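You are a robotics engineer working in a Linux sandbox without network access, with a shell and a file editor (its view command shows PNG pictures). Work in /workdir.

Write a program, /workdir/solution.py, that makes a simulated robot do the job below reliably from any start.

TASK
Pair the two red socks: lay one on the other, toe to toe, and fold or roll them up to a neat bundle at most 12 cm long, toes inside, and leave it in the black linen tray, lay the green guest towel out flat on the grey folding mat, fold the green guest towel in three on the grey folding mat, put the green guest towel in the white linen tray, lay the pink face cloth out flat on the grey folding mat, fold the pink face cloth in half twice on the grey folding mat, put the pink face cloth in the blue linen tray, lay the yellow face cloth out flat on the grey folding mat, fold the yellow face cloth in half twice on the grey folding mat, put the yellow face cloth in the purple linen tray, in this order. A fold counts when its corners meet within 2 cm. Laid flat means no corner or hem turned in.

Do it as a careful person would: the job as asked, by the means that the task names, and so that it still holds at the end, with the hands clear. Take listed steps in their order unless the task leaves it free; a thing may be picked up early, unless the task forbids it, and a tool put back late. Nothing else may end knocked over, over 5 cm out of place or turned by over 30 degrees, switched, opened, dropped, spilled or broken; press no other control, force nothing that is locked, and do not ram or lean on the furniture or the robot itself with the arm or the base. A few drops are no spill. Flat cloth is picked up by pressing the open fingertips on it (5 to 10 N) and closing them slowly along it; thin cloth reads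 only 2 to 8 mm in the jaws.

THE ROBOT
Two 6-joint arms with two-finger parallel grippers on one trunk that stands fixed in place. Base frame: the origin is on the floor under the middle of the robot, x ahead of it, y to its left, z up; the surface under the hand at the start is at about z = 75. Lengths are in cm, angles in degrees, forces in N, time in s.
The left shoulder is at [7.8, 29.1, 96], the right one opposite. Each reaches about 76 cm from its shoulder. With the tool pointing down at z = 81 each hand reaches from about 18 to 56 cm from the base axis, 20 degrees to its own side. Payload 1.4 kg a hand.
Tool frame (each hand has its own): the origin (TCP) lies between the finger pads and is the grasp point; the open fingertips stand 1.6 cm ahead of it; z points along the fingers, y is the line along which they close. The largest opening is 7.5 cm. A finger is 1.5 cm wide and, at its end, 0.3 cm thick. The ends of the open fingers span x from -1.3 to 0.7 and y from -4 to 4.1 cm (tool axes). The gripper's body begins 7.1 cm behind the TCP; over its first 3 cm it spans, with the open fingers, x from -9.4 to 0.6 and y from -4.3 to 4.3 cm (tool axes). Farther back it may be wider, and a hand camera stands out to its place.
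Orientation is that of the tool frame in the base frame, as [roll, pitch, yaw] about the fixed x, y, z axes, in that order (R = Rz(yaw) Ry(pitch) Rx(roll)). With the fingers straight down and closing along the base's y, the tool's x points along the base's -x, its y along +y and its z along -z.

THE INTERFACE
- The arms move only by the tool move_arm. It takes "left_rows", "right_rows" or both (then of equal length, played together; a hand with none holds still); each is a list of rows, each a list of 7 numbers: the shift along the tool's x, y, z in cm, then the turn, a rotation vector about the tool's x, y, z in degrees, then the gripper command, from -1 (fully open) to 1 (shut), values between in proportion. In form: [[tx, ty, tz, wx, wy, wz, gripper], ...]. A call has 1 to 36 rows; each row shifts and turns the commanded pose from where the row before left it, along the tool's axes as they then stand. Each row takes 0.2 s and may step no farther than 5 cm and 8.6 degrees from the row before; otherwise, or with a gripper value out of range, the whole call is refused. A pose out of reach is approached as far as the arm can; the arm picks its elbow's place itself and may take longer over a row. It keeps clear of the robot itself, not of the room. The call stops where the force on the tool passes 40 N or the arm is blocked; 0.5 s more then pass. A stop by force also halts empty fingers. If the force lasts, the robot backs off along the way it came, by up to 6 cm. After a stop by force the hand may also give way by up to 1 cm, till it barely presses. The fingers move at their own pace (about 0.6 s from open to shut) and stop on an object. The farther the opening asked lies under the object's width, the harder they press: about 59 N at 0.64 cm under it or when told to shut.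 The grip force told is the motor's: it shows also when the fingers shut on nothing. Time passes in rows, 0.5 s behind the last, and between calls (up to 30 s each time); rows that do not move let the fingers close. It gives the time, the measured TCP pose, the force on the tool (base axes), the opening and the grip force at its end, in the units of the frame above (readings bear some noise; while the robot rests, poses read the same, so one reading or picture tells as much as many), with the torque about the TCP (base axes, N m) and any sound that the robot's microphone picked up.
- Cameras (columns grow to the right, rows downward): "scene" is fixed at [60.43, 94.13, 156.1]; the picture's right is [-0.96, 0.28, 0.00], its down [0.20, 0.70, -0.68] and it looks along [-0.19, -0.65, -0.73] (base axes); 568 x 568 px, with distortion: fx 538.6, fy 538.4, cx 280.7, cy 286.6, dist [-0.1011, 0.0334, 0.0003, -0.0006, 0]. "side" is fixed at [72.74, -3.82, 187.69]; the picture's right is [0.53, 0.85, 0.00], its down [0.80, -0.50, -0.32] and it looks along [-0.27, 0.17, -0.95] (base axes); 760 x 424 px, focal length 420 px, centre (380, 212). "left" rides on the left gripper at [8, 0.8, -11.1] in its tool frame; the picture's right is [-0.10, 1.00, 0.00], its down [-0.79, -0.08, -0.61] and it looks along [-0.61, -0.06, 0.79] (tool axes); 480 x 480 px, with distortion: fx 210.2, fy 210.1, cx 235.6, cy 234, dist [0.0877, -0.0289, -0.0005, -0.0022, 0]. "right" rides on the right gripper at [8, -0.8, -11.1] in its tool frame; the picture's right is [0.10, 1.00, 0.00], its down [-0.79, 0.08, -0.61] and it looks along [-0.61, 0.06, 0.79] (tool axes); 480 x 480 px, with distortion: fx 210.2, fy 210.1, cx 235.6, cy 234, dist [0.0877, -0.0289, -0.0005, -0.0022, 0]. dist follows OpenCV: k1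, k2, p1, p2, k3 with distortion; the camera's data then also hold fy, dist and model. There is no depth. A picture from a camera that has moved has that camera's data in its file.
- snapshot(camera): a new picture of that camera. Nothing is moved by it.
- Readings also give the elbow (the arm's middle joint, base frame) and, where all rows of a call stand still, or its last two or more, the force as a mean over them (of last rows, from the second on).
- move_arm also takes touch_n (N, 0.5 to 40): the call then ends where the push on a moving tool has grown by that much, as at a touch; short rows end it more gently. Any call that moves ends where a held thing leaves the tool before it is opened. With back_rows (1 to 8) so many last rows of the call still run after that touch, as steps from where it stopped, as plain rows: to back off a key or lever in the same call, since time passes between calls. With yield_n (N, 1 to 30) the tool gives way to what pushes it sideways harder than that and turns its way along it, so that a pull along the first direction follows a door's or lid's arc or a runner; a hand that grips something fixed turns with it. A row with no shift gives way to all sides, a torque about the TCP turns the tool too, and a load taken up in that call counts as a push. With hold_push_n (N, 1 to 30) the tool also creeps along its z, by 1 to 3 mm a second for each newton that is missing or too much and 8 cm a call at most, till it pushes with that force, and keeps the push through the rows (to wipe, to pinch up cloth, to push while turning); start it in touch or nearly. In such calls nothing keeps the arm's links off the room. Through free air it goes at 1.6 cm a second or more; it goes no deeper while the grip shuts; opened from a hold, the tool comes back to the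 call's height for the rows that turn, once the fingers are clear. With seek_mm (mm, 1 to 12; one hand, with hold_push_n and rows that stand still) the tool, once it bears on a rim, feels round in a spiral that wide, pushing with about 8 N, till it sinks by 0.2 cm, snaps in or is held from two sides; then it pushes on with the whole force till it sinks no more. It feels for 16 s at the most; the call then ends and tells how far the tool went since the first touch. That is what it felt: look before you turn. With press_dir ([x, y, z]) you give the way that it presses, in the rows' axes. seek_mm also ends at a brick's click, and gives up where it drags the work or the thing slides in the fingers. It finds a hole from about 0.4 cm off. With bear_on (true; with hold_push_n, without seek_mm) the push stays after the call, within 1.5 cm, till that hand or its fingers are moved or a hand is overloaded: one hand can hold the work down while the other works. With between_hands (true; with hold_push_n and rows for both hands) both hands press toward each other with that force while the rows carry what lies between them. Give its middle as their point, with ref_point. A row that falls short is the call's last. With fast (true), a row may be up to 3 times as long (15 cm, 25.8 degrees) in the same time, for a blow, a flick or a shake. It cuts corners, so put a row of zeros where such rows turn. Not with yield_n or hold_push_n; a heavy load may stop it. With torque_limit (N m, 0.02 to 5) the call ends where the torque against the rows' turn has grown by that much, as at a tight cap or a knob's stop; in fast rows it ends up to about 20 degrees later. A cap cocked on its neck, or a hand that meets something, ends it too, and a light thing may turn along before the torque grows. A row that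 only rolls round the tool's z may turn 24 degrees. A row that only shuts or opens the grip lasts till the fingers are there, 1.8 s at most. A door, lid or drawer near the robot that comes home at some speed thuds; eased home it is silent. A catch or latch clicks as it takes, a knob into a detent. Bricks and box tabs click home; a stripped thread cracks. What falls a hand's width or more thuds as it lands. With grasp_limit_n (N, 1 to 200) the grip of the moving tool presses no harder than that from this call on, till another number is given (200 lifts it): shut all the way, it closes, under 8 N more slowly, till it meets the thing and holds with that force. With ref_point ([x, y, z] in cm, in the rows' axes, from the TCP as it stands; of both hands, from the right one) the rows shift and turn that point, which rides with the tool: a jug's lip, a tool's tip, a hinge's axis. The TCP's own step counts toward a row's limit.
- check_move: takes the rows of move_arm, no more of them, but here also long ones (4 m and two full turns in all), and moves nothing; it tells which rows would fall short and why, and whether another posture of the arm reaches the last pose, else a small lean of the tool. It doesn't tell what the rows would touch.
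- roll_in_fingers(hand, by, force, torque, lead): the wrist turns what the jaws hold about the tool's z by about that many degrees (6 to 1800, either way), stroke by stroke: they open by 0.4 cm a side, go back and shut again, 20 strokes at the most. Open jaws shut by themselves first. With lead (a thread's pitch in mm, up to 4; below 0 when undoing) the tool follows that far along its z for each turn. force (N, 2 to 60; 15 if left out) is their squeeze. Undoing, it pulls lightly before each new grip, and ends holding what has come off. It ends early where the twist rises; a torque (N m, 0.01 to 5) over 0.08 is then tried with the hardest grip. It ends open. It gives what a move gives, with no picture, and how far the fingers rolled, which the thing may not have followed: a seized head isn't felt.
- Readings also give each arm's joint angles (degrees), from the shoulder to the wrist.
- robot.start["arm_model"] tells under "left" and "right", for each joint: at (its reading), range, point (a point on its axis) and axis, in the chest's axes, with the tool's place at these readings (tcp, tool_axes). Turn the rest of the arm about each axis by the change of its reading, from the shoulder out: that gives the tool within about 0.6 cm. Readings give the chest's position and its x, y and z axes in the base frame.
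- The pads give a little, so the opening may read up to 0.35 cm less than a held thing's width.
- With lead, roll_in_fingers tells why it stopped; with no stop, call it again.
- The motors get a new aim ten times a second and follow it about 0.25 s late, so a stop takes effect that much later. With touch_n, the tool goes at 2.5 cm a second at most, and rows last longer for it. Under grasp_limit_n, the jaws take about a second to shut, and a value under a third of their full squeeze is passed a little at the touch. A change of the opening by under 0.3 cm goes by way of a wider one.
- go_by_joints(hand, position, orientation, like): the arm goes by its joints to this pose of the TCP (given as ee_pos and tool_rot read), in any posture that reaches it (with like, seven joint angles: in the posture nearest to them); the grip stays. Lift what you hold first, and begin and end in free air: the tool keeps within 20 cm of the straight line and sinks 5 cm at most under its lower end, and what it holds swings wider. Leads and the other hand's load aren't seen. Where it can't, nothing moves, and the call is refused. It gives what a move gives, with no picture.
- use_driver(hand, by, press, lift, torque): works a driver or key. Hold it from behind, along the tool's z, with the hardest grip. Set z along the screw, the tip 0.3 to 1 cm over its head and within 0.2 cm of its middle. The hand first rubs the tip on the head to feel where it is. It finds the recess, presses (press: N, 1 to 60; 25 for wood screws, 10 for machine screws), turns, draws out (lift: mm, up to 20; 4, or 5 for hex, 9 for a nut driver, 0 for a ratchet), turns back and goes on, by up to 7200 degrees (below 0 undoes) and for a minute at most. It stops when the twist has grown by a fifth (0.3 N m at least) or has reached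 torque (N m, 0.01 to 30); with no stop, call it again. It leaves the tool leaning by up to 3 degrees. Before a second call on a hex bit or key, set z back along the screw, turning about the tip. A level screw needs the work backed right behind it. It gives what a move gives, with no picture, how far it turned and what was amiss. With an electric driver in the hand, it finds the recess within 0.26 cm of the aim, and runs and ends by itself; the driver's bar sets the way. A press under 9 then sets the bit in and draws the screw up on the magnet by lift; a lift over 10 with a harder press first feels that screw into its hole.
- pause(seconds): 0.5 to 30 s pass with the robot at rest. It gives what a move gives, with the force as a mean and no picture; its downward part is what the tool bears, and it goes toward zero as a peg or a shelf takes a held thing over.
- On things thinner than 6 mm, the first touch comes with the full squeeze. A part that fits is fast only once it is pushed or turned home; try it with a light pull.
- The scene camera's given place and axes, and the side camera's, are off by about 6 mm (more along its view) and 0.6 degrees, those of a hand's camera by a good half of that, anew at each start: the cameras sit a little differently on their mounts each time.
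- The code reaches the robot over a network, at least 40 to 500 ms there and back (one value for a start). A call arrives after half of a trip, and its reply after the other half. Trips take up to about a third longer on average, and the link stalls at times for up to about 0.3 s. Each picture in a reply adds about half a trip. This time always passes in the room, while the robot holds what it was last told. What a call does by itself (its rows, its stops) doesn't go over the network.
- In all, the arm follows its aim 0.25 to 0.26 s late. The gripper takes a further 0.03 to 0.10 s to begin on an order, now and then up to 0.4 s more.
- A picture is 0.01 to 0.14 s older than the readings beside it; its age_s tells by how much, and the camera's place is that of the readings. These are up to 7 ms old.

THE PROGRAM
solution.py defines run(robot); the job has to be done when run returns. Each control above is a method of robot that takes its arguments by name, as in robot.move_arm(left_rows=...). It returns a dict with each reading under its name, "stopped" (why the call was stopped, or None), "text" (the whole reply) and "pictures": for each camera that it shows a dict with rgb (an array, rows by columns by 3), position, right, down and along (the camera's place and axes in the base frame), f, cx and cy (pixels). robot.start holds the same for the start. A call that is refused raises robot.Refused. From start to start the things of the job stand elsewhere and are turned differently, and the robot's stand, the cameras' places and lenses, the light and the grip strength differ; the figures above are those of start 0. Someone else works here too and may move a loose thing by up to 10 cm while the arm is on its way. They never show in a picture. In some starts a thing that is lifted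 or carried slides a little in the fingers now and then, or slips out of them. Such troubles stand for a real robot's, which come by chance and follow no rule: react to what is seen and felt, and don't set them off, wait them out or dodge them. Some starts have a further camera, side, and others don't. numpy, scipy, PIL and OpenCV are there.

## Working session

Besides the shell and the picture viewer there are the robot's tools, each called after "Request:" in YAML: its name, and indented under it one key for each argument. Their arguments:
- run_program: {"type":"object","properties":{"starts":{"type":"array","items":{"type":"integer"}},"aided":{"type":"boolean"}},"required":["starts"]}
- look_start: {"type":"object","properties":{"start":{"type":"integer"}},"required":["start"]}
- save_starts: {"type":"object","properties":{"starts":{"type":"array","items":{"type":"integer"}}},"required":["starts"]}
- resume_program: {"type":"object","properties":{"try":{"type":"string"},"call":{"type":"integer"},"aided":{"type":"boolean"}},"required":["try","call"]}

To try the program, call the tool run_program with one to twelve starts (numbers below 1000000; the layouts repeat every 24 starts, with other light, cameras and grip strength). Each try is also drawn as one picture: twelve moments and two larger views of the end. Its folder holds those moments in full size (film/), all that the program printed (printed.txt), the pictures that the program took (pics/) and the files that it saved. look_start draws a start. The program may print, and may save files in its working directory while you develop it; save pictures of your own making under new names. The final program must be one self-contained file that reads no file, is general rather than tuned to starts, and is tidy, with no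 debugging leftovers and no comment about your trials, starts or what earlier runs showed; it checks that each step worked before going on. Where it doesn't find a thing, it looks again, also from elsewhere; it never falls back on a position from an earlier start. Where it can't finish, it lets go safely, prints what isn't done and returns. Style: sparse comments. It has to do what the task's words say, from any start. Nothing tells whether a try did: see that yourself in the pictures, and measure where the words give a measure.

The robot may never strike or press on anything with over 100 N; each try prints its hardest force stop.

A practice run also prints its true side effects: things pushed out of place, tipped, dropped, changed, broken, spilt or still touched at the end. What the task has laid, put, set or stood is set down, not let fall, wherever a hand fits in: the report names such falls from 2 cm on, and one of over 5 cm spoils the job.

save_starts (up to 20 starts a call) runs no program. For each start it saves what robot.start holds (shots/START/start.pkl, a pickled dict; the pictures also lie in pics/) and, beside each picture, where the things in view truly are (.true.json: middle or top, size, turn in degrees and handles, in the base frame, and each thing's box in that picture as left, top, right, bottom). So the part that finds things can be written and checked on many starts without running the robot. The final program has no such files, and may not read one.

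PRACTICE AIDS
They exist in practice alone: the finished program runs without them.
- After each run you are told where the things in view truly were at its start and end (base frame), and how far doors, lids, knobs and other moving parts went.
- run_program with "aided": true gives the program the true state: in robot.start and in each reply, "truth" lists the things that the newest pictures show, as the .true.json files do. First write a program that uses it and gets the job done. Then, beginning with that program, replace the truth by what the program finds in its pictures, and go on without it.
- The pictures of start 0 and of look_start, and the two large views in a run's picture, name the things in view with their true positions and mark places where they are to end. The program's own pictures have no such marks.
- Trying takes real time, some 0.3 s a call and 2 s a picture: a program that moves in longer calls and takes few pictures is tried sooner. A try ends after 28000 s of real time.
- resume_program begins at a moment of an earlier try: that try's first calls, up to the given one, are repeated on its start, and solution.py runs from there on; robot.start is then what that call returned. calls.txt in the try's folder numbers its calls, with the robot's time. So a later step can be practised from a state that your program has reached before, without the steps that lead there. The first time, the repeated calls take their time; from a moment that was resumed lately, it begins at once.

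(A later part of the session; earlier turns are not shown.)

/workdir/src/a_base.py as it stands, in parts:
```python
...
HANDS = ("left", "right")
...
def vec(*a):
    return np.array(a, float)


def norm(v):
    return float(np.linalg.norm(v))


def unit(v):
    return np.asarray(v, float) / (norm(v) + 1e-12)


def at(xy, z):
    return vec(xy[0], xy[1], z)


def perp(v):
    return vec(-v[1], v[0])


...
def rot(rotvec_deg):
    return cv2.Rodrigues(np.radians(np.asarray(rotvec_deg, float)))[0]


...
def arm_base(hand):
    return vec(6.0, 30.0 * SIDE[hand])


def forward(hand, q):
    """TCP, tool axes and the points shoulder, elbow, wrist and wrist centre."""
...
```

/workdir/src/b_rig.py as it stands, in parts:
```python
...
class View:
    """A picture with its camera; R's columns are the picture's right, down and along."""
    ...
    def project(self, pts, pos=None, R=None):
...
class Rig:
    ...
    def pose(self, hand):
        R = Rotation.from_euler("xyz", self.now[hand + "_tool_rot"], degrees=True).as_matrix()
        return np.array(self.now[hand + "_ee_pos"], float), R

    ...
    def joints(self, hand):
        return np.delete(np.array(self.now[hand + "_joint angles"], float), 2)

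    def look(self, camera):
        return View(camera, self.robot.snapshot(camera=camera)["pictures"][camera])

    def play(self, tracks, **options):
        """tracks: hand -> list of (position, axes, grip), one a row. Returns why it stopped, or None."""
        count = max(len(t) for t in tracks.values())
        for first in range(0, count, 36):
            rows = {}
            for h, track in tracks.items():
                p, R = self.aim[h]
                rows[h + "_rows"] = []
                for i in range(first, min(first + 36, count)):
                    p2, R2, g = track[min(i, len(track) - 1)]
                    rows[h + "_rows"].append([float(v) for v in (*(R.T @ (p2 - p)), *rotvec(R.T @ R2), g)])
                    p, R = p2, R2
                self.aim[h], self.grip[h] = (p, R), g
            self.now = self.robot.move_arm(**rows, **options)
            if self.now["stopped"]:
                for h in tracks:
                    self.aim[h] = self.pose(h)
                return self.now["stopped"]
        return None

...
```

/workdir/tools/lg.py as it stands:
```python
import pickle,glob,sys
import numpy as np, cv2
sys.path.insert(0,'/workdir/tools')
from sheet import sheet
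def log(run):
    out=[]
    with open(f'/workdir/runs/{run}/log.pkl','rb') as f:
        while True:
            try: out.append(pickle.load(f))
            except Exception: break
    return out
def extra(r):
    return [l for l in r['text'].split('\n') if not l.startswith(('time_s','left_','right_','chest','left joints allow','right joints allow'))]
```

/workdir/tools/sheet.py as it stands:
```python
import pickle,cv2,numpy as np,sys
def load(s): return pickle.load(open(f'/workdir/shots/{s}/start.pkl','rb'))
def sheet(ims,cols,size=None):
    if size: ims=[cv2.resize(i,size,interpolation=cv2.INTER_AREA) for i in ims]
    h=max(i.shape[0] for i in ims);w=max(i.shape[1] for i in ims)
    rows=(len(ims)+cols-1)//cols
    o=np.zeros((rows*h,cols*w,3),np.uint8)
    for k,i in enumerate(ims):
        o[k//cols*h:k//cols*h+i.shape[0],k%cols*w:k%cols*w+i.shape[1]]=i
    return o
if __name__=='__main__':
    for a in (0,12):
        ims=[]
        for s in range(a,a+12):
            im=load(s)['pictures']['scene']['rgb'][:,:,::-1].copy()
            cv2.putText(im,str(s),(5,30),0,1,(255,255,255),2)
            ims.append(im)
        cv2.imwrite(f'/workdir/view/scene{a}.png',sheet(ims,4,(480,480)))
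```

View /workdir/view/a.png

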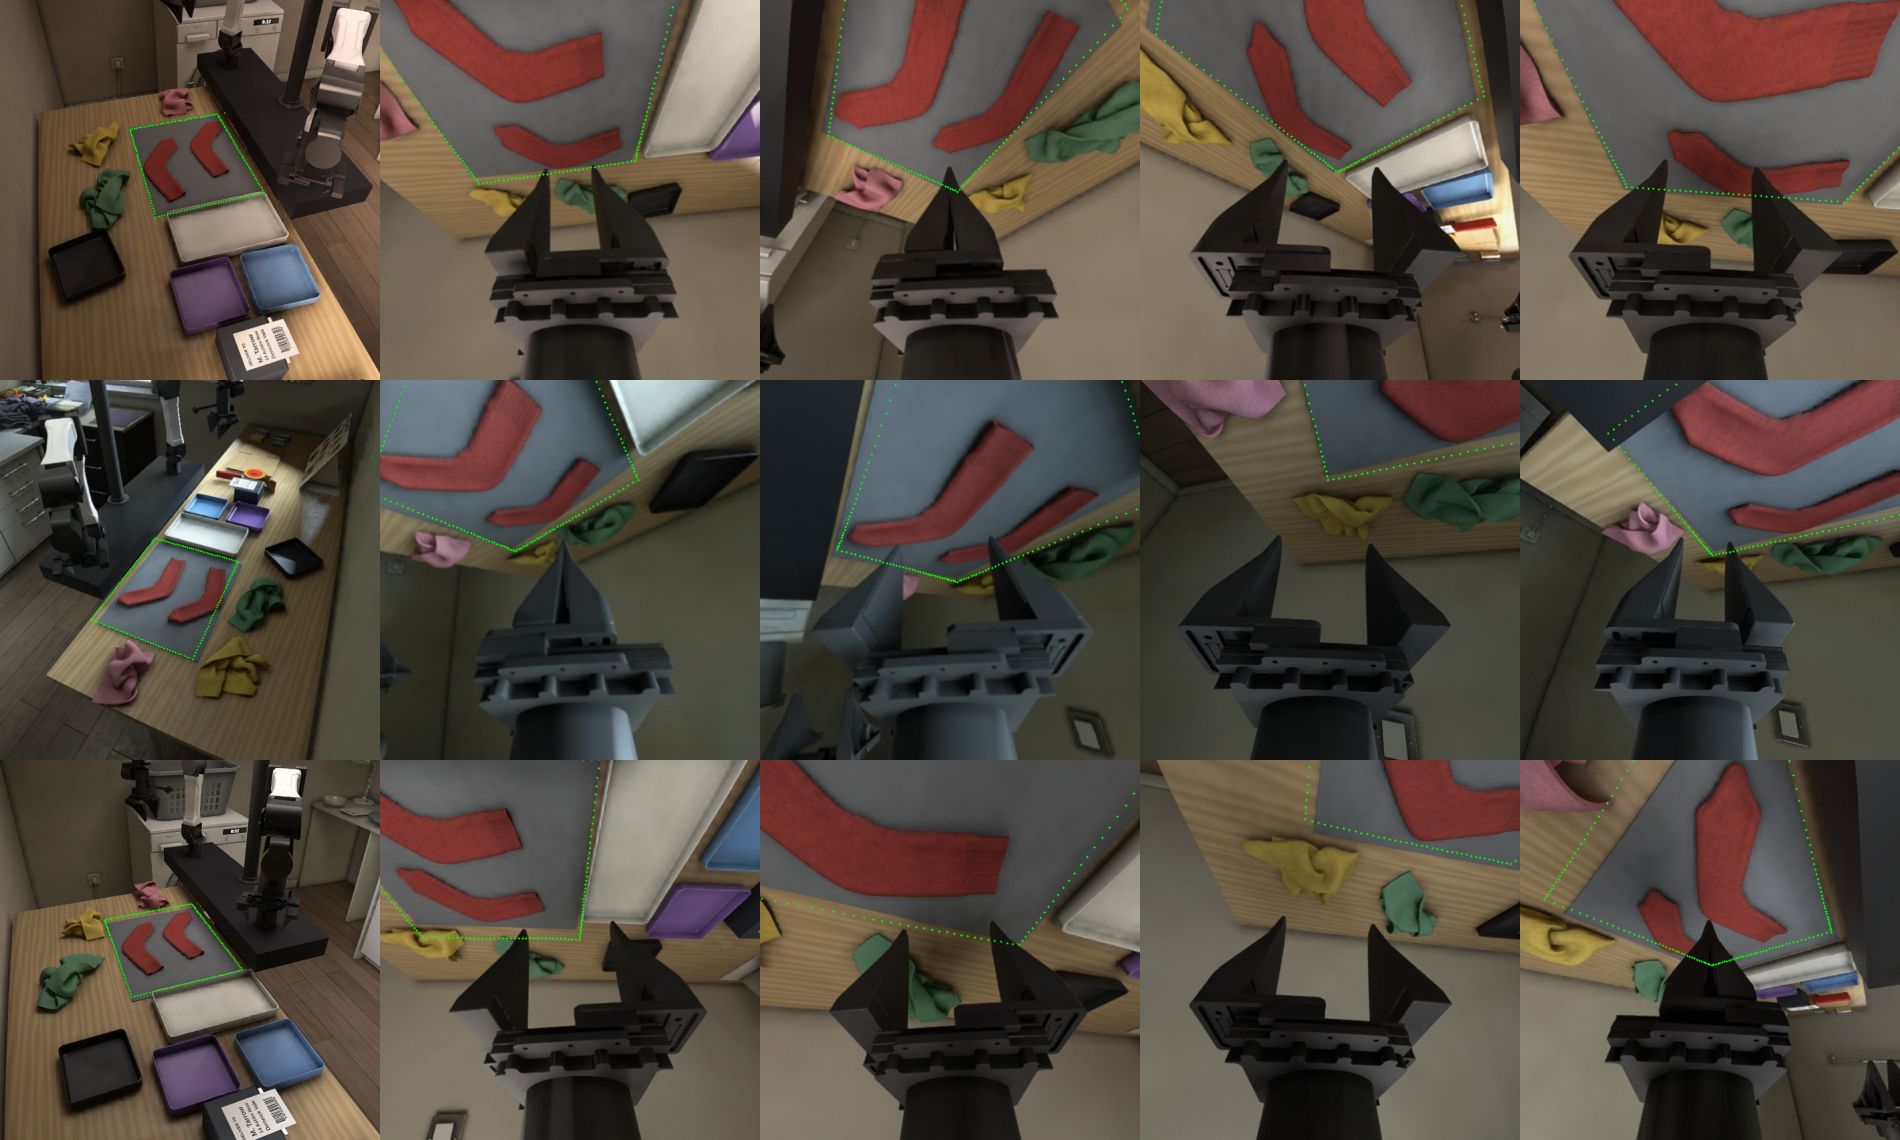

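```bash
cd /workdir; cat > /tmp/t.py <<'E'
import sys,json; sys.path.insert(0,'/workdir/tools')
from lg import *
from sheet import load
exec(open('/workdir/src/a_base.py').read());exec(open('/workdir/src/b_rig.py').read())
import collections
D=collections.defaultdict(list)
def samp(v,p,r=2):
    u=v.project(p).astype(int)
    if not(r<=u[0]<v.rgb.shape[1]-r and r<=u[1]<v.rgb.shape[0]-r): return None
    a=np.median(v.rgb[u[1]-r:u[1]+r+1,u[0]-r:u[0]+r+1].reshape(-1,3),0)+4
    return np.array([np.log(a[0]/a[1]),np.log(a[2]/a[1]),np.log(a[1])])
for s in range(40):
    d=load(s); T=json.load(open(f'shots/{s}/pics/000_scene.true.json'))['things']
    N={t['name']:t for t in T}; m=np.array(N['grey folding mat']['top'])
    for c in ('scene','side'):
        v=View(c,d['pictures'][c])
        g=np.median([samp(v,m+vec(a,b,0)) for a,b in ((14,-19),(2,-19),(14,19),(0,0),(-3,-18))],0)
        D['mat'].append(g)
        for n,t in N.items():
            if 'tray' in n or 'mat' in n or not any(k in n for k in('linen','sock','cloth','towel')): continue
            x=samp(v,np.array(t.get('centre',t.get('top'))))
            if x is not None: D[n].append(x-g)
        for o in ((40,-30),(42,5),(20,55),(-10,-25)):
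            x=samp(v,m+vec(*o,0))
            if x is not None: D['wood'].append(x-g)
for n,a in D.items():
    print(f'{n:20s}',*[np.round(np.percentile(np.array(a)[:,k],[3,25,50,75,97]),2) for k in range(3)])
E
python3 /tmp/t.py
```

```text
mat                  [-0.1  -0.05 -0.02  0.02  0.09] [-0.07 -0.03  0.    0.03  0.09] [4.04 4.19 4.26 4.35 4.55]
linen sock           [-0.03  0.01  0.02  0.03  0.05] [-0.05 -0.03 -0.    0.01  0.03] [-1.17 -0.9  -0.73 -0.58 -0.37]
red sock             [0.06 0.68 0.84 0.89 0.95] [-0.13 -0.11 -0.1  -0.08  0.01] [-0.82 -0.67 -0.59 -0.48  0.07]
green guest towel    [-0.59 -0.42 -0.35 -0.32 -0.3 ] [-0.54 -0.35 -0.3  -0.27 -0.23] [-0.98 -0.39 -0.09  0.11  0.35]
linen towel          [-0.01  0.01  0.02  0.03  0.03] [-0.08 -0.07 -0.06 -0.04  0.01] [0.65 0.74 0.8  0.87 1.18]
pink face cloth      [0.36 0.41 0.43 0.44 0.49] [0.   0.04 0.05 0.06 0.1 ] [-0.31  0.02  0.14  0.2   0.35]
linen pink           [-0.34 -0.3  -0.28 -0.26 -0.21] [0.21 0.25 0.27 0.29 0.32] [0.27 0.43 0.54 0.66 0.96]
yellow face cloth    [0.15 0.16 0.17 0.18 0.24] [-1.06 -0.8  -0.76 -0.73 -0.68] [-0.2   0.28  0.36  0.45  0.55]
linen yellow         [0.13 0.16 0.21 0.22 0.25] [0.3  0.37 0.43 0.46 0.51] [-0.08  0.05  0.16  0.29  0.51]
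wood                 [0.02 0.16 0.17 0.19 0.21] [-0.38 -0.32 -0.3  -0.27 -0.01] [-1.09  0.12  0.29  0.39  0.59]
```

```bash
cd /workdir; cat > /tmp/cal.py <<'E'
import sys,json; sys.path.insert(0,'/workdir/tools')
from lg import *
exec(open('/workdir/src/a_base.py').read());exec(open('/workdir/src/b_rig.py').read())
np.set_printoptions(linewidth=200,suppress=True,precision=2)
def chroma(rgb):
    a=np.log(cv2.GaussianBlur(rgb.astype(np.float32),(0,0),0.8)+4)
    return np.dstack([a[...,0]-a[...,1],a[...,2]-a[...,1],a[...,1]])
def sample(img,uv):
    return cv2.remap(img,uv[...,0].astype(np.float32),uv[...,1].astype(np.float32),cv2.INTER_LINEAR,borderValue=(9,9,-9))
def matc(m): return np.array([vec(m[0]+a*17,m[1]+b*21.5,75.3) for a,b in ((1,1),(-1,1),(-1,-1),(1,-1))])
def edges(v,C,reach,pos=None,R=None):
    ch=chroma(v.rgb)
    g=C.mean(0)+np.mgrid[-14:15:2,-18:19:2,0:1].reshape(3,-1).T
    s=sample(ch,v.project(g,pos,R)[None])[0]; s=s[(np.abs(s[:,:2]).max(1)<0.2)&(s[:,2]>3.4)]
    if len(s)<5: return np.zeros((0,4))
    ch=ch-np.median(s,0)
    out=[]
    for k in range(4):
        a,b=C[k],C[(k+1)%4]; n=at(-perp(unit(b-a)),0)
        P=np.linspace(a,b,44)[2:-2]
        u=v.project(P,pos,R); t=v.project(P+0.1*unit(b-a),pos,R)-u; t/=np.linalg.norm(t,axis=1)[:,None]+1e-9
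        N=np.c_[-t[:,1],t[:,0]]; N*=np.sign(((v.project(P+0.1*n,pos,R)-u)*N).sum(1))[:,None]
        o=np.arange(-reach-6,reach+7.)
        S=sample(ch,u[:,None]+o[None,:,None]*N[:,None])
        w=(S[...,0]*0.17-S[...,1]*0.3)/0.119; off=np.abs(S[...,0]*0.3+S[...,1]*0.17)/0.345
        mat=(np.abs(w)<0.4)&(off<0.08)&(np.abs(S[...,2])<0.55); wood=(w>0.55)&(w<1.6)&(off<0.1)&(S[...,2]>-0.9)
        for i in range(len(P)):
            c=[j for j in range(6,len(o)-6) if w[i,j]<0.5<=w[i,j+1] and mat[i,j-6:j-1].all() and wood[i,j+2:j+4].all()]
            if c:
                j=min(c,key=lambda j:abs(o[j])); x=o[j]+(0.5-w[i,j])/(w[i,j+1]-w[i,j])
                r=cv2.undistortPoints((u[i]+x*N[i]).reshape(1,1,2),v.K,v.dist).ravel()
                out.append([k,r[0],r[1],1])
    return np.array(out).reshape(-1,4)
def resid(E,C,pos,R,f):
    k=E[:,0].astype(int); n=np.cross(C-pos,np.roll(C,-1,0)-pos)@R; n=n[k]
    return f*(n*E[:,1:]).sum(1)/np.linalg.norm(n[:,:2],axis=1)
def load_run(run):
    L=log(run); m=[t for t in L[0][2]['truth'] if 'mat' in t['name']][0]['top']; C=matc(m)
    D={h:[] for h in HANDS}; now=L[0][2]; prev=now
    for n,kw,r,t in L:
        if n=='move_arm': prev=now; now=r
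        if n in('snapshot','start'):
            for h in HANDS:
                if h in r['pictures']:
                    v=View(h,r['pictures'][h]); q=np.delete(now[h+'_joint angles'],2)
                    R=Rotation.from_euler('xyz',now[h+'_tool_rot'],degrees=True).as_matrix();p=np.array(now[h+'_ee_pos'])
                    D[h].append(dict(v=v,q=q,p=p,R=R,dq=q-np.delete(prev[h+'_joint angles'],2),E=edges(v,C,32)))
    return C,D
if __name__=='__main__':
    for run in ('004_start0','004_start17','004_start19','004_start7','004_start13'):
        C,D=load_run(run)
        for h in HANDS:
            print(run,h)
            for d in D[h]:
                E=d['E'];v=d['v']
                cnt=[int((E[:,0]==k).sum()) for k in range(4)]
                if sum(c>6 for c in cnt)<3: continue
                def cam(x):
                    dR=rot(x[3:]); return d['p']+x[:3]+dR@(v.pos-d['p']),dR@v.R
                s=optimize.least_squares(lambda x:np.r_[resid(E,C,*cam(x),210),x[:3]*.3,x[3:]*.1],np.zeros(6),loss='soft_l1',f_scale=1)
                print('  ',d['q'].round(0),cnt,s.x,'tool',d['R'].T@s.x[3:],np.median(np.abs(s.fun)).round(2))
E
python3 /tmp/cal.py
```

```text
004_start0 left
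   [26.  8. 93. 79. 90. 26.] [32, 38, 35, 19] [-0.43 -0.24 -0.06  1.13 -1.92  3.34] tool [-1.13 -1.93 -3.34] 0.11
   [40. 12. 85. 78. 99. 38.] [35, 0, 35, 26] [-0.44 -0.42 -0.07  0.1  -2.4   3.41] tool [-0.7  -2.14 -3.51] 0.08
   [ 34.   9. 127.  29.  99.  21.] [29, 0, 22, 15] [-0.32 -0.15 -0.09 -0.21 -1.69  3.39] tool [-1.16 -1.53 -3.28] 0.08
   [ 40.  27.  66.  82.  88. -13.] [2, 22, 34, 30] [-0.61 -0.05  0.03  0.7  -1.19  3.27] tool [-1.68 -0.18 -3.12] 0.12
   [ 15.  -5. 116.  53.  78. -49.] [21, 33, 30, 27] [-0.75  0.23  0.06  0.56 -0.21  3.63] tool [-1.58  0.7  -3.25] 0.12
   [ 23.  -6. 133.  37.  90.  -3.] [32, 9, 33, 8] [-0.51 -0.01 -0.04  0.09 -1.22  3.83] tool [-1.62 -1.01 -3.54] 0.08
   [ 56.  45.  63.  66. 102.  72.] [13, 0, 32, 16] [-0.17 -0.42 -0.37 -0.09 -2.32  3.29] tool [-0.01 -2.32 -3.29] 0.08
004_start0 right
   [42. 12. 87. 80. 90. 42.] [34, 36, 40, 22] [-0.31 -0.01 -0.12  1.55  0.01  1.26] tool [-1.55  0.01 -1.26] 0.1
   [56. 35. 54. 74. 98. 14.] [40, 15, 5, 27] [ 0.03  0.13 -0.21  0.62  0.66  1.86] tool [-1.44  0.01 -1.48] 0.07
   [ 46.  -2. 103.  60. 106.  40.] [20, 0, 29, 24] [-0.35 -0.01  0.01  0.54  0.36  1.62] tool [-1.2   0.33 -1.23] 0.06
   [ 57.  24. 107.  36. 107.  44.] [25, 2, 32, 8] [-0.05 -0.38 -0.43  0.56  0.56  1.91] tool [-1.3   0.32 -1.57] 0.07
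   [48. 44. 66. 68. 99. 52.] [14, 0, 31, 18] [ 0.07 -0.3  -0.27  0.96  0.74  1.26] tool [-1.09  0.73 -1.16] 0.05
   [ 61.  33.  68.  74.  88. -36.] [30, 36, 0, 21] [-0.07  0.56 -0.41  0.99  0.8   1.37] tool [-0.79 -1.09 -1.29] 0.06
   [ 58.  41.  71.  55. 114.  56.] [19, 0, 17, 23] [-0.16 -0.33 -0.38  0.3   1.11  1.66] tool [-1.01  1.05 -1.39] 0.05
   [ 29.  39.  85.  39.  74. -45.] [27, 14, 0, 14] [ 0.49 -0.1   0.04  1.16 -0.41  1.48] tool [-0.46 -1.28 -1.37] 0.04
   [ 42.  45.  73.  58.  83. -25.] [18, 26, 0, 13] [ 0.47 -0.15 -0.32  1.56  0.48  1.21] tool [-1.17 -1.16 -1.2 ] 0.07
004_start17 left
   [51. 32. 60. 88. 90. 51.] [4, 23, 10, 22] [-0.21  0.05 -0.91  2.03 -5.76 -2.64] tool [-2.04 -5.74  2.68] 0.13
   [ 70.  43.  77.  53.  88. -22.] [0, 16, 24, 14] [ 0.22 -1.31 -0.76  0.8  -5.34 -1.56] tool [-5.05  0.98  2.28] 0.1
   [71. 45. 66. 43. 98. 22.] [0, 30, 32, 16] [ 0.23 -0.19 -0.42  1.21 -5.19 -1.21] tool [-3.56 -2.54  3.28] 0.05
   [62. 43. 54. 53. 87. -8.] [0, 29, 34, 22] [ 0.09 -0.4  -0.2   1.2  -5.06 -0.56] tool [-4.22 -0.55  3.04] 0.06
   [73. 59. 39. 65. 98. 16.] [0, 33, 15, 17] [ 0.54 -0.26 -0.41  1.14 -4.86 -1.52] tool [-3.93 -1.98  2.81] 0.08
004_start17 right
   [ 22. -31. 123.  71. 106.  38.] [7, 0, 37, 20] [ -3.93  -6.94  -4.4    5.23 -11.45   6.47] tool [-10.44  -9.28  -2.27] 0.06
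004_start19 left
   [-1.  9. 92. 80. 90. -1.] [36, 0, 26, 35] [-0.81 -0.27  0.32 -0.04 -5.49  1.94] tool [ 0.04 -5.5  -1.91] 0.13
   [-11. -12. 110.  73.  89.  -4.] [37, 0, 17, 33] [-1.53  0.11  0.05  0.42 -6.76  1.72] tool [ 0.06 -6.78 -1.72] 0.09
   [ 14.   7. 104.  68.  90.  59.] [35, 16, 16, 36] [-0.32 -0.64  0.47 -0.81 -4.36  1.89] tool [ 3.66 -2.51 -1.89] 0.1
   [ 36. -26. 132.  47.  92.  10.] [9, 0, 40, 30] [-1.12 -1.21  0.78 -2.86 -3.24  1.71] tool [ 0.39 -4.21 -1.92] 0.06
   [ 6. 24. 82. 66. 91. 11.] [20, 0, 8, 40] [-0.73  0.05  0.32 -1.29 -5.62  1.59] tool [ 1.54 -5.5  -1.77] 0.1
   [ 52.  19. 105.  52. 103.  61.] [17, 0, 34, 16] [-1.03 -1.55  0.12 -3.05 -2.62  1.75] tool [ 2.92 -1.96 -2.61] 0.07
   [ 41.  13.  85.  74.  88. -34.] [0, 20, 40, 26] [-0.93 -0.56  0.47 -3.54 -2.83  1.61] tool [-2.04 -4.07 -1.55] 0.12
   [ -3.  -7. 108.  58.  81. -27.] [18, 0, 28, 37] [-1.45 -0.34  1.25  0.13 -5.35  2.38] tool [-3.2 -4.7 -1.4] 0.09
004_start19 right
   [50. 30. 63. 86. 90. 50.] [25, 32, 40, 23] [ 0.21 -1.24  0.07 -2.52  1.45 -2.01] tool [2.52 1.46 2.  ] 0.13
   [ 53.  63.  39.  66.  83. -42.] [9, 23, 0, 32] [ 0.25 -1.64 -0.09 -2.79  2.52 -1.85] tool [-2.28  2.63  2.33] 0.08
   [ 60.  15. 123.  14.  87.  -2.] [10, 36, 0, 16] [ 0.4  -1.98 -0.44 -2.7   2.38 -1.48] tool [-0.02  3.43  1.83] 0.07
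   [ 58.  16. 110.  27.  91.  12.] [28, 34, 6, 18] [ 0.45 -1.45 -0.14 -2.93  2.89 -1.28] tool [0.62 4.01 1.47] 0.09
   [59. 50. 63. 60. 92. 36.] [29, 13, 12, 8] [ 0.75 -1.61 -0.01 -3.05  2.05 -2.03] tool [2.26 3.   1.88] 0.06
   [54. 34. 68. 76. 90. 42.] [36, 36, 40, 16] [ 0.48 -1.31  0.12 -2.97  1.91 -1.94] tool [2.58 2.44 1.91] 0.11
   [ 49.  22. 100.  42.  91.  11.] [40, 33, 35, 12] [ 0.3  -1.24  0.09 -2.43  2.7  -1.72] tool [0.72 3.56 1.72] 0.19
   [ 54.  20.  87.  64.  78. -47.] [21, 37, 17, 31] [ 0.2  -1.27  0.18 -3.15  2.43 -2.01] tool [-2.41  2.52  2.78] 0.17
   [ 42.  57.  43.  69.  84. -22.] [19, 13, 16, 28] [ 0.16 -1.09  0.26 -2.59  3.17 -2.15] tool [-1.14  3.67  2.56] 0.11
004_start7 left
   [31. 16. 83. 81. 90. 31.] [28, 26, 14, 5] [-0.22  0.8   0.46  2.27  1.25 -2.42] tool [-2.26  1.26  2.42] 0.12
   [ 57.  30.  61.  74.  79. -39.] [0, 23, 39, 10] [ 0.79  1.42 -0.29  3.01  0.24 -2.21] tool [1.29 2.93 1.93] 0.06
   [ 58.  37.  88.  30.  81. -16.] [0, 13, 27, 8] [ 0.88  1.59 -0.64  3.42 -0.16 -1.83] tool [-0.08  3.32  2.  ] 0.08
   [32. 30. 73. 74. 90. -3.] [17, 15, 32, 5] [ 0.21  0.97  0.5   2.29  1.89 -2.17] tool [-0.69  2.85  2.22] 0.1
004_start7 right
   [29. 13. 87. 80. 90. 29.] [30, 32, 35, 0] [ 0.39 -1.4   0.29 -1.1   3.82  1.71] tool [ 1.08  3.83 -1.68] 0.07
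   [ 39.  27.  66.  72. 106.  46.] [17, 0, 17, 17] [ 0.3  -1.46 -0.06 -3.44  3.65  1.79] tool [ 3.06  3.04 -3.11] 0.08
   [ 59.  30.  72.  70. 109.  66.] [8, 0, 18, 14] [ 0.73 -2.   -0.1  -4.95  2.26  2.13] tool [ 4.14  1.51 -3.84] 0.08
004_start13 left
   [24.  5. 88. 87. 90. 24.] [40, 22, 30, 33] [-0.45  0.29 -0.11 -0.33 -1.24 -1.07] tool [ 0.33 -1.24  1.07] 0.1
   [ 29.  -6. 106.  57.  97.  14.] [23, 0, 23, 37] [-0.38  0.26  0.03  0.29 -1.13 -0.76] tool [-0.2  -1.03  0.91] 0.05
   [ 46.   1. 100.  60.  69. -50.] [0, 21, 40, 16] [ 0.39 -0.19 -0.14 -0.4  -1.75 -0.92] tool [-1.15 -0.15  1.66] 0.04
   [46. 33. 84. 54. 90. -7.] [0, 17, 33, 26] [ 0.23  0.25 -0.18  0.05 -1.06 -0.84] tool [-0.73 -0.61  0.96] 0.06
   [ 30.  54.  48.  75.  81. -51.] [0, 8, 26, 26] [ 0.51  0.04 -0.24 -0.06 -1.21 -1.05] tool [-1.   -0.18  1.24] 0.08
   [ 35.  15. 120.  37.  97.  23.] [31, 0, 16, 15] [-0.26  0.22  0.11  0.21 -0.5  -0.67] tool [-0.19 -0.49  0.69] 0.07
004_start13 right
   [42. 13. 86. 80. 90. 42.] [40, 21, 28, 26] [-0.34  1.15  0.01  1.1  -2.85  0.41] tool [-1.1  -2.86 -0.4 ] 0.08
   [27.  4. 96. 59. 97.  7.] [20, 0, 19, 37] [-0.54  0.94  0.53  0.44 -3.31  0.13] tool [ 0.58 -3.29 -0.16] 0.06
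   [ 52.  22. 100.  42.  99.  15.] [30, 9, 0, 35] [-0.58  1.14  0.11  1.57 -2.31  0.41] tool [-0.   -2.82 -0.19] 0.07
   [ 35.  19. 115.  37.  89. -13.] [13, 22, 28, 28] [-0.28  0.8   0.09  0.96 -3.    0.17] tool [ 1.57 -2.71 -0.37] 0.08
   [57. 30. 89. 63. 96. 88.] [34, 0, 25, 23] [-0.18  1.21 -0.05  1.37 -2.08  0.41] tool [-2.28 -1.08 -0.16] 0.06
   [27. 19. 88. 68. 96. 17.] [12, 0, 28, 38] [-0.33  0.93  0.1   0.38 -3.36  0.35] tool [ 0.14 -3.4  -0.1 ] 0.08
```

```bash
cd /workdir; cat > /tmp/cal2.py <<'E'
exec(open('/tmp/cal.py').read().split("if __name__")[0])
def feats(h,q):
    p,R,(s,e,w,c)=forward(h,q); b=arm_base(h); out=unit(c[:2]-b); r=lambda x:(x[:2]-b)@out
    com=(c+p)/2
    return np.array([(r(e)*1.0+r(w)*1.2+r(com)*0.8-3*r(s))/100,((r(w)-r(e))*1.2+(r(com)-r(e))*0.8)/50,(r(com)-r(w))/12])
def true_pose(h,d,x,mode):
    dq=x[:6].copy()
    if mode>=1: dq[1:4]+=x[12:15]*d['g']
    if mode>=2: dq+=x[15:21]*np.sign(d['dq'])*(np.abs(d['dq'])>0.5)
    if mode>=3: dq[3]+=x[21]*np.tanh(d['g'][2]*6); dq[4]+=x[22]*np.tanh((d['q'][4]-90)/4)
    p0,R0=d['fk']; p1,R1,_=forward(h,d['q']+dq); dR=R1@R0.T
    return d['p']+p1-p0,dR@d['R']
def cam(h,d,x,mode):
    p,R=true_pose(h,d,x,mode); v=d['v']
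    return p+R@(d['R'].T@(v.pos-d['p'])+x[6:9]),R@rot(x[9:12])@d['R'].T@v.R
sig=np.r_[[1,1,1,3,3,3],[.3]*3,[.4]*3,[1]*3,[.3]*6,1,1]
for run in ('004_start0','004_start17','004_start19','004_start7','004_start13'):
    C,D=load_run(run)
    for h in HANDS:
        ds=[d for d in D[h] if len(d['E'])>10]
        for d in ds: d['g']=feats(h,d['q']); d['fk']=forward(h,d['q'])[:2]
        for mode in (0,1,2,3):
            f=lambda x:np.concatenate([resid(d['E'],C,*cam(h,d,x,mode),210)*0.5 for d in ds]+[x/sig])
            s=optimize.least_squares(f,np.zeros(23),loss='soft_l1',f_scale=1)
            err=[]
            for d in ds:
                E=d['E']
                if sum((E[:,0]==k).sum()>6 for k in range(4))<3: continue
                pos,R=cam(h,d,s.x,mode); p,_=true_pose(h,d,s.x,mode)
                def c2(y):
                    dR=rot(y[3:]); return p+y[:3]+dR@(pos-p),dR@R
                t=optimize.least_squares(lambda y:np.r_[resid(E,C,*c2(y),210),y[:3],y[3:]],np.zeros(6),loss='soft_l1')
                err.append(t.x)
            if mode in(0,1,2,3): print(run[9:],h[0],mode,'px',(2*np.median(np.abs(s.fun))).round(2),'rms',np.sqrt((np.array(err)**2).mean(0)),'|',s.x[:6],s.x[6:12] if mode==0 else s.x[12:15],s.x[15:21] if mode==2 else s.x[21:] if mode==3 else '')
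E
python3 /tmp/cal2.py
```

```text
0 l 0 px 0.47 rms [0.31 0.1  0.09 0.18 0.66 0.16] | [ 0.33  0.49 -0.23 -0.25  1.63  3.64] [ 0.43 -0.03 -0.18  0.44 -0.32 -0.05] 
0 l 1 px 0.42 rms [0.2  0.09 0.07 0.12 0.44 0.15] | [ 0.44 -0.95  0.81 -0.47  1.66  3.7 ] [ 0.8  -0.36  0.52] 
0 l 2 px 0.3 rms [0.2  0.06 0.08 0.05 0.42 0.14] | [ 0.43 -1.03  0.55 -0.33  1.66  3.74] [ 0.91 -0.27  0.36] [-0.1   0.05  0.07 -0.07 -0.01  0.06]
0 l 3 px 0.31 rms [0.21 0.05 0.07 0.06 0.41 0.14] | [ 0.42 -1.03  0.48 -0.38  1.65  3.73] [ 0.92 -0.17  0.84] [-0.13  0.03]
0 r 0 px 0.51 rms [0.29 0.19 0.12 0.13 0.61 0.19] | [-0.21  0.97 -0.54 -0.33 -1.6  -1.63] [-0.14 -0.54 -0.2  -0.25 -0.05  0.04] 
0 r 1 px 0.46 rms [0.27 0.23 0.11 0.12 0.56 0.19] | [-0.18  0.06  0.51 -0.27 -1.65 -1.61] [ 0.5  -0.85  0.32] 
0 r 2 px 0.52 rms [0.25 0.24 0.13 0.17 0.6  0.17] | [-0.21 -0.11  0.22 -0.15 -1.7  -1.57] [ 0.78 -0.77  0.27] [ 0.11  0.01  0.08 -0.03  0.03  0.11]
0 r 3 px 0.38 rms [0.2  0.18 0.09 0.18 0.44 0.16] | [-0.44 -0.82  0.01  0.01 -1.72 -1.85] [ 0.7  -0.03 -1.85] [ 0.64 -0.27]
17 l 0 px 0.66 rms [0.32 0.31 0.34 0.17 0.69 0.31] | [ 1.23  0.17  0.43 -1.26  4.24 -1.76] [-0.26  0.2  -0.06  0.15  0.01 -0.03] 
17 l 1 px 0.69 rms [0.28 0.34 0.33 0.24 0.64 0.35] | [ 1.56 -2.04  1.34 -1.94  4.4  -1.58] [1.17 0.39 0.19] 
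17 l 2 px 0.61 rms [0.3  0.31 0.29 0.19 0.68 0.41] | [ 1.27 -1.52  0.89 -1.89  4.01 -1.82] [0.99 0.47 0.23] [0.1  0.02 0.1  0.01 0.07 0.05]
17 l 3 px 0.56 rms [0.29 0.28 0.28 0.21 0.65 0.39] | [ 1.41 -1.36  0.59 -2.17  4.04 -1.7 ] [ 0.82  0.87 -0.79] [0.38 0.13]
17 r 0 px 0.29 rms [0.03 0.18 0.17 0.02 0.24 0.33] | [ 0.09  0.03  0.27 -0.84  0.65  1.56] [ 0.03  0.43 -0.55  0.02 -0.77 -0.06] 
17 r 1 px 0.26 rms [0.03 0.22 0.16 0.04 0.21 0.31] | [ 0.06 -0.02  0.27 -1.18  0.56  1.48] [ 0.05  0.37 -0.34] 
17 r 2 px 0.27 rms [0.04 0.24 0.12 0.06 0.24 0.25] | [ 0.17  0.28 -0.11 -0.54  0.62  1.56] [-0.08  0.06 -0.12] [ 0.04 -0.02 -0.04 -0.02 -0.13  0.03]
17 r 3 px 0.27 rms [0.05 0.24 0.13 0.06 0.23 0.25] | [ 0.18  0.28 -0.21 -0.44  0.62  1.57] [-0.07  0.09  0.03] [-0.05 -0.06]
19 l 0 px 1.18 rms [1.25 0.27 0.21 0.64 1.62 0.54] | [ 1.55  0.75 -0.78 -2.45  0.2   2.93] [ 0.56  1.05 -0.7   0.59 -0.56 -0.06] 
19 l 1 px 1.18 rms [1.25 0.29 0.24 0.63 1.76 0.51] | [ 1.23 -0.39  1.   -5.52  0.07  2.61] [ 0.75  1.58 -1.76] 
19 l 2 px 0.91 rms [1.34 0.24 0.29 0.83 1.85 0.41] | [ 1.4   0.01  3.26 -5.71  0.06  2.86] [ 0.03 -0.48 -0.63] [ 0.05 -0.19 -0.32  0.24 -0.02  0.12]
19 l 3 px 0.92 rms [1.29 0.23 0.3  0.78 1.75 0.43] | [ 1.37 -0.65  3.56 -4.9  -0.07  2.75] [ 0.46 -1.12  0.96] [-0.26 -0.37]
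19 r 0 px 0.75 rms [0.13 0.27 0.19 0.3  0.31 0.3 ] | [-0.9   1.01  0.03  2.4   0.38  1.11] [-0.7  -0.32 -0.77 -0.35  0.45  0.06] 
19 r 1 px 0.72 rms [0.14 0.29 0.15 0.33 0.31 0.26] | [-0.8   2.86  0.73  2.73  0.45  1.13] [-0.67 -1.77 -0.39] 
19 r 2 px 0.51 rms [0.14 0.23 0.13 0.28 0.28 0.22] | [-0.94  2.19  1.15  2.78  0.3   0.93] [-0.37 -2.02  0.56] [-0.11  0.02  0.07  0.19 -0.03 -0.06]
19 r 3 px 0.52 rms [0.14 0.23 0.13 0.28 0.28 0.21] | [-0.94  2.2   1.66  2.79  0.21  0.92] [-0.37 -2.51  0.38] [ 0.1  -0.12]
7 l 0 px 0.79 rms [0.1  0.27 0.28 0.32 0.31 0.35] | [-1.35  2.09 -2.29  3.18  0.82 -3.22] [ 0.13 -0.13 -0.21  0.42 -0.08  0.1 ] 
7 l 1 px 0.62 rms [0.13 0.24 0.18 0.22 0.42 0.33] | [-1.3   3.83 -0.72  4.73  0.68 -3.28] [-0.71 -3.89  1.58] 
7 l 2 px 0.28 rms [0.1  0.17 0.15 0.22 0.21 0.24] | [-0.99  2.89 -0.5   4.34  0.87 -3.28] [-0.35 -3.41  2.15] [-0.23  0.03  0.12  0.04 -0.12  0.21]
7 l 3 px 0.29 rms [0.1  0.18 0.15 0.22 0.21 0.23] | [-0.99  2.99 -0.54  4.43  0.85 -3.28] [-0.41 -3.48  1.37] [0.24 0.01]
7 r 0 px 1.2 rms [0.24 0.47 0.13 0.39 0.38 0.5 ] | [-1.33  2.14 -2.    4.49 -0.67 -2.71] [-0.39  0.56 -0.13  0.71 -1.16 -0.09] 
7 r 1 px 1.0 rms [0.29 0.6  0.13 0.51 0.39 0.34] | [-1.39  5.5  -0.75  5.49 -0.67 -2.85] [-1.71 -3.56  0.63] 
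7 r 2 px 0.8 rms [0.25 0.28 0.09 0.32 0.51 0.4 ] | [-1.66  3.75 -1.02  7.23 -0.47 -3.02] [-0.92 -4.35  1.77] [ 0.16 -0.    0.19 -0.2  -0.18 -0.55]
7 r 3 px 0.75 rms [0.32 0.16 0.11 0.26 0.69 0.21] | [-2.27  2.03 -1.82  8.52 -1.11 -3.75] [-0.23 -3.59  3.03] [-0.34 -0.96]
13 l 0 px 0.31 rms [0.3  0.15 0.08 0.17 0.45 0.18] | [-0.09  0.49 -0.41 -0.66 -0.08 -1.23] [ 0.49  0.32 -0.09 -0.13 -0.06 -0.05] 
13 l 1 px 0.31 rms [0.2  0.14 0.08 0.17 0.28 0.18] | [-0.04 -0.55  0.72 -0.73 -0.04 -1.2 ] [ 0.47 -0.71  0.37] 
13 l 2 px 0.27 rms [0.18 0.15 0.07 0.15 0.26 0.16] | [-0.02 -0.58  0.71 -0.75 -0.05 -1.17] [ 0.53 -0.7   0.38] [-0.05  0.03  0.06  0.01 -0.06 -0.04]
13 l 3 px 0.24 rms [0.18 0.15 0.07 0.16 0.28 0.17] | [-0.06 -0.7   0.75 -0.95 -0.1  -1.23] [ 0.77 -0.58  2.1 ] [-0.54 -0.  ]
13 r 0 px 0.5 rms [0.5  0.23 0.1  0.31 0.84 0.48] | [ 0.67 -0.09  0.31 -2.25  0.26 -0.16] [ 0.12  0.01 -0.19 -0.28 -0.16  0.  ] 
13 r 1 px 0.4 rms [0.46 0.22 0.1  0.31 0.76 0.39] | [ 0.46 -1.44  0.37 -2.4   0.16 -0.23] [ 0.96  0.45 -0.09] 
13 r 2 px 0.45 rms [0.36 0.23 0.11 0.3  0.53 0.46] | [ 0.59 -2.69  1.23 -2.35  0.15 -0.19] [ 1.55 -0.01  0.7 ] [ 0.15 -0.03  0.03  0.02 -0.06 -0.03]
13 r 3 px 0.46 rms [0.37 0.2  0.11 0.26 0.55 0.42] | [ 0.63 -2.4   1.06 -2.39  0.12 -0.11] [ 1.43  0.06 -0.03] [0.16 0.13]
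```

```bash
cd /workdir; cat > /tmp/t.py <<'E'
import sys,json; sys.path.insert(0,'/workdir/tools')
from lg import *
from sheet import load
ims=[]
for s in (0,1,5,17):
    d=load(s)
    for h in ('left','right'):
        im=d['pictures'][h]['rgb'][180:340,80:420,::-1]
        im=np.clip((im/255.)**0.6*255,0,255).astype('u1')
        ims.append(cv2.resize(im,None,fx=2.5,fy=2.5,interpolation=cv2.INTER_CUBIC))
cv2.imwrite('view/a.png',sheet(ims,2))
E
python3 /tmp/t.py
```

```text
(no output)
```

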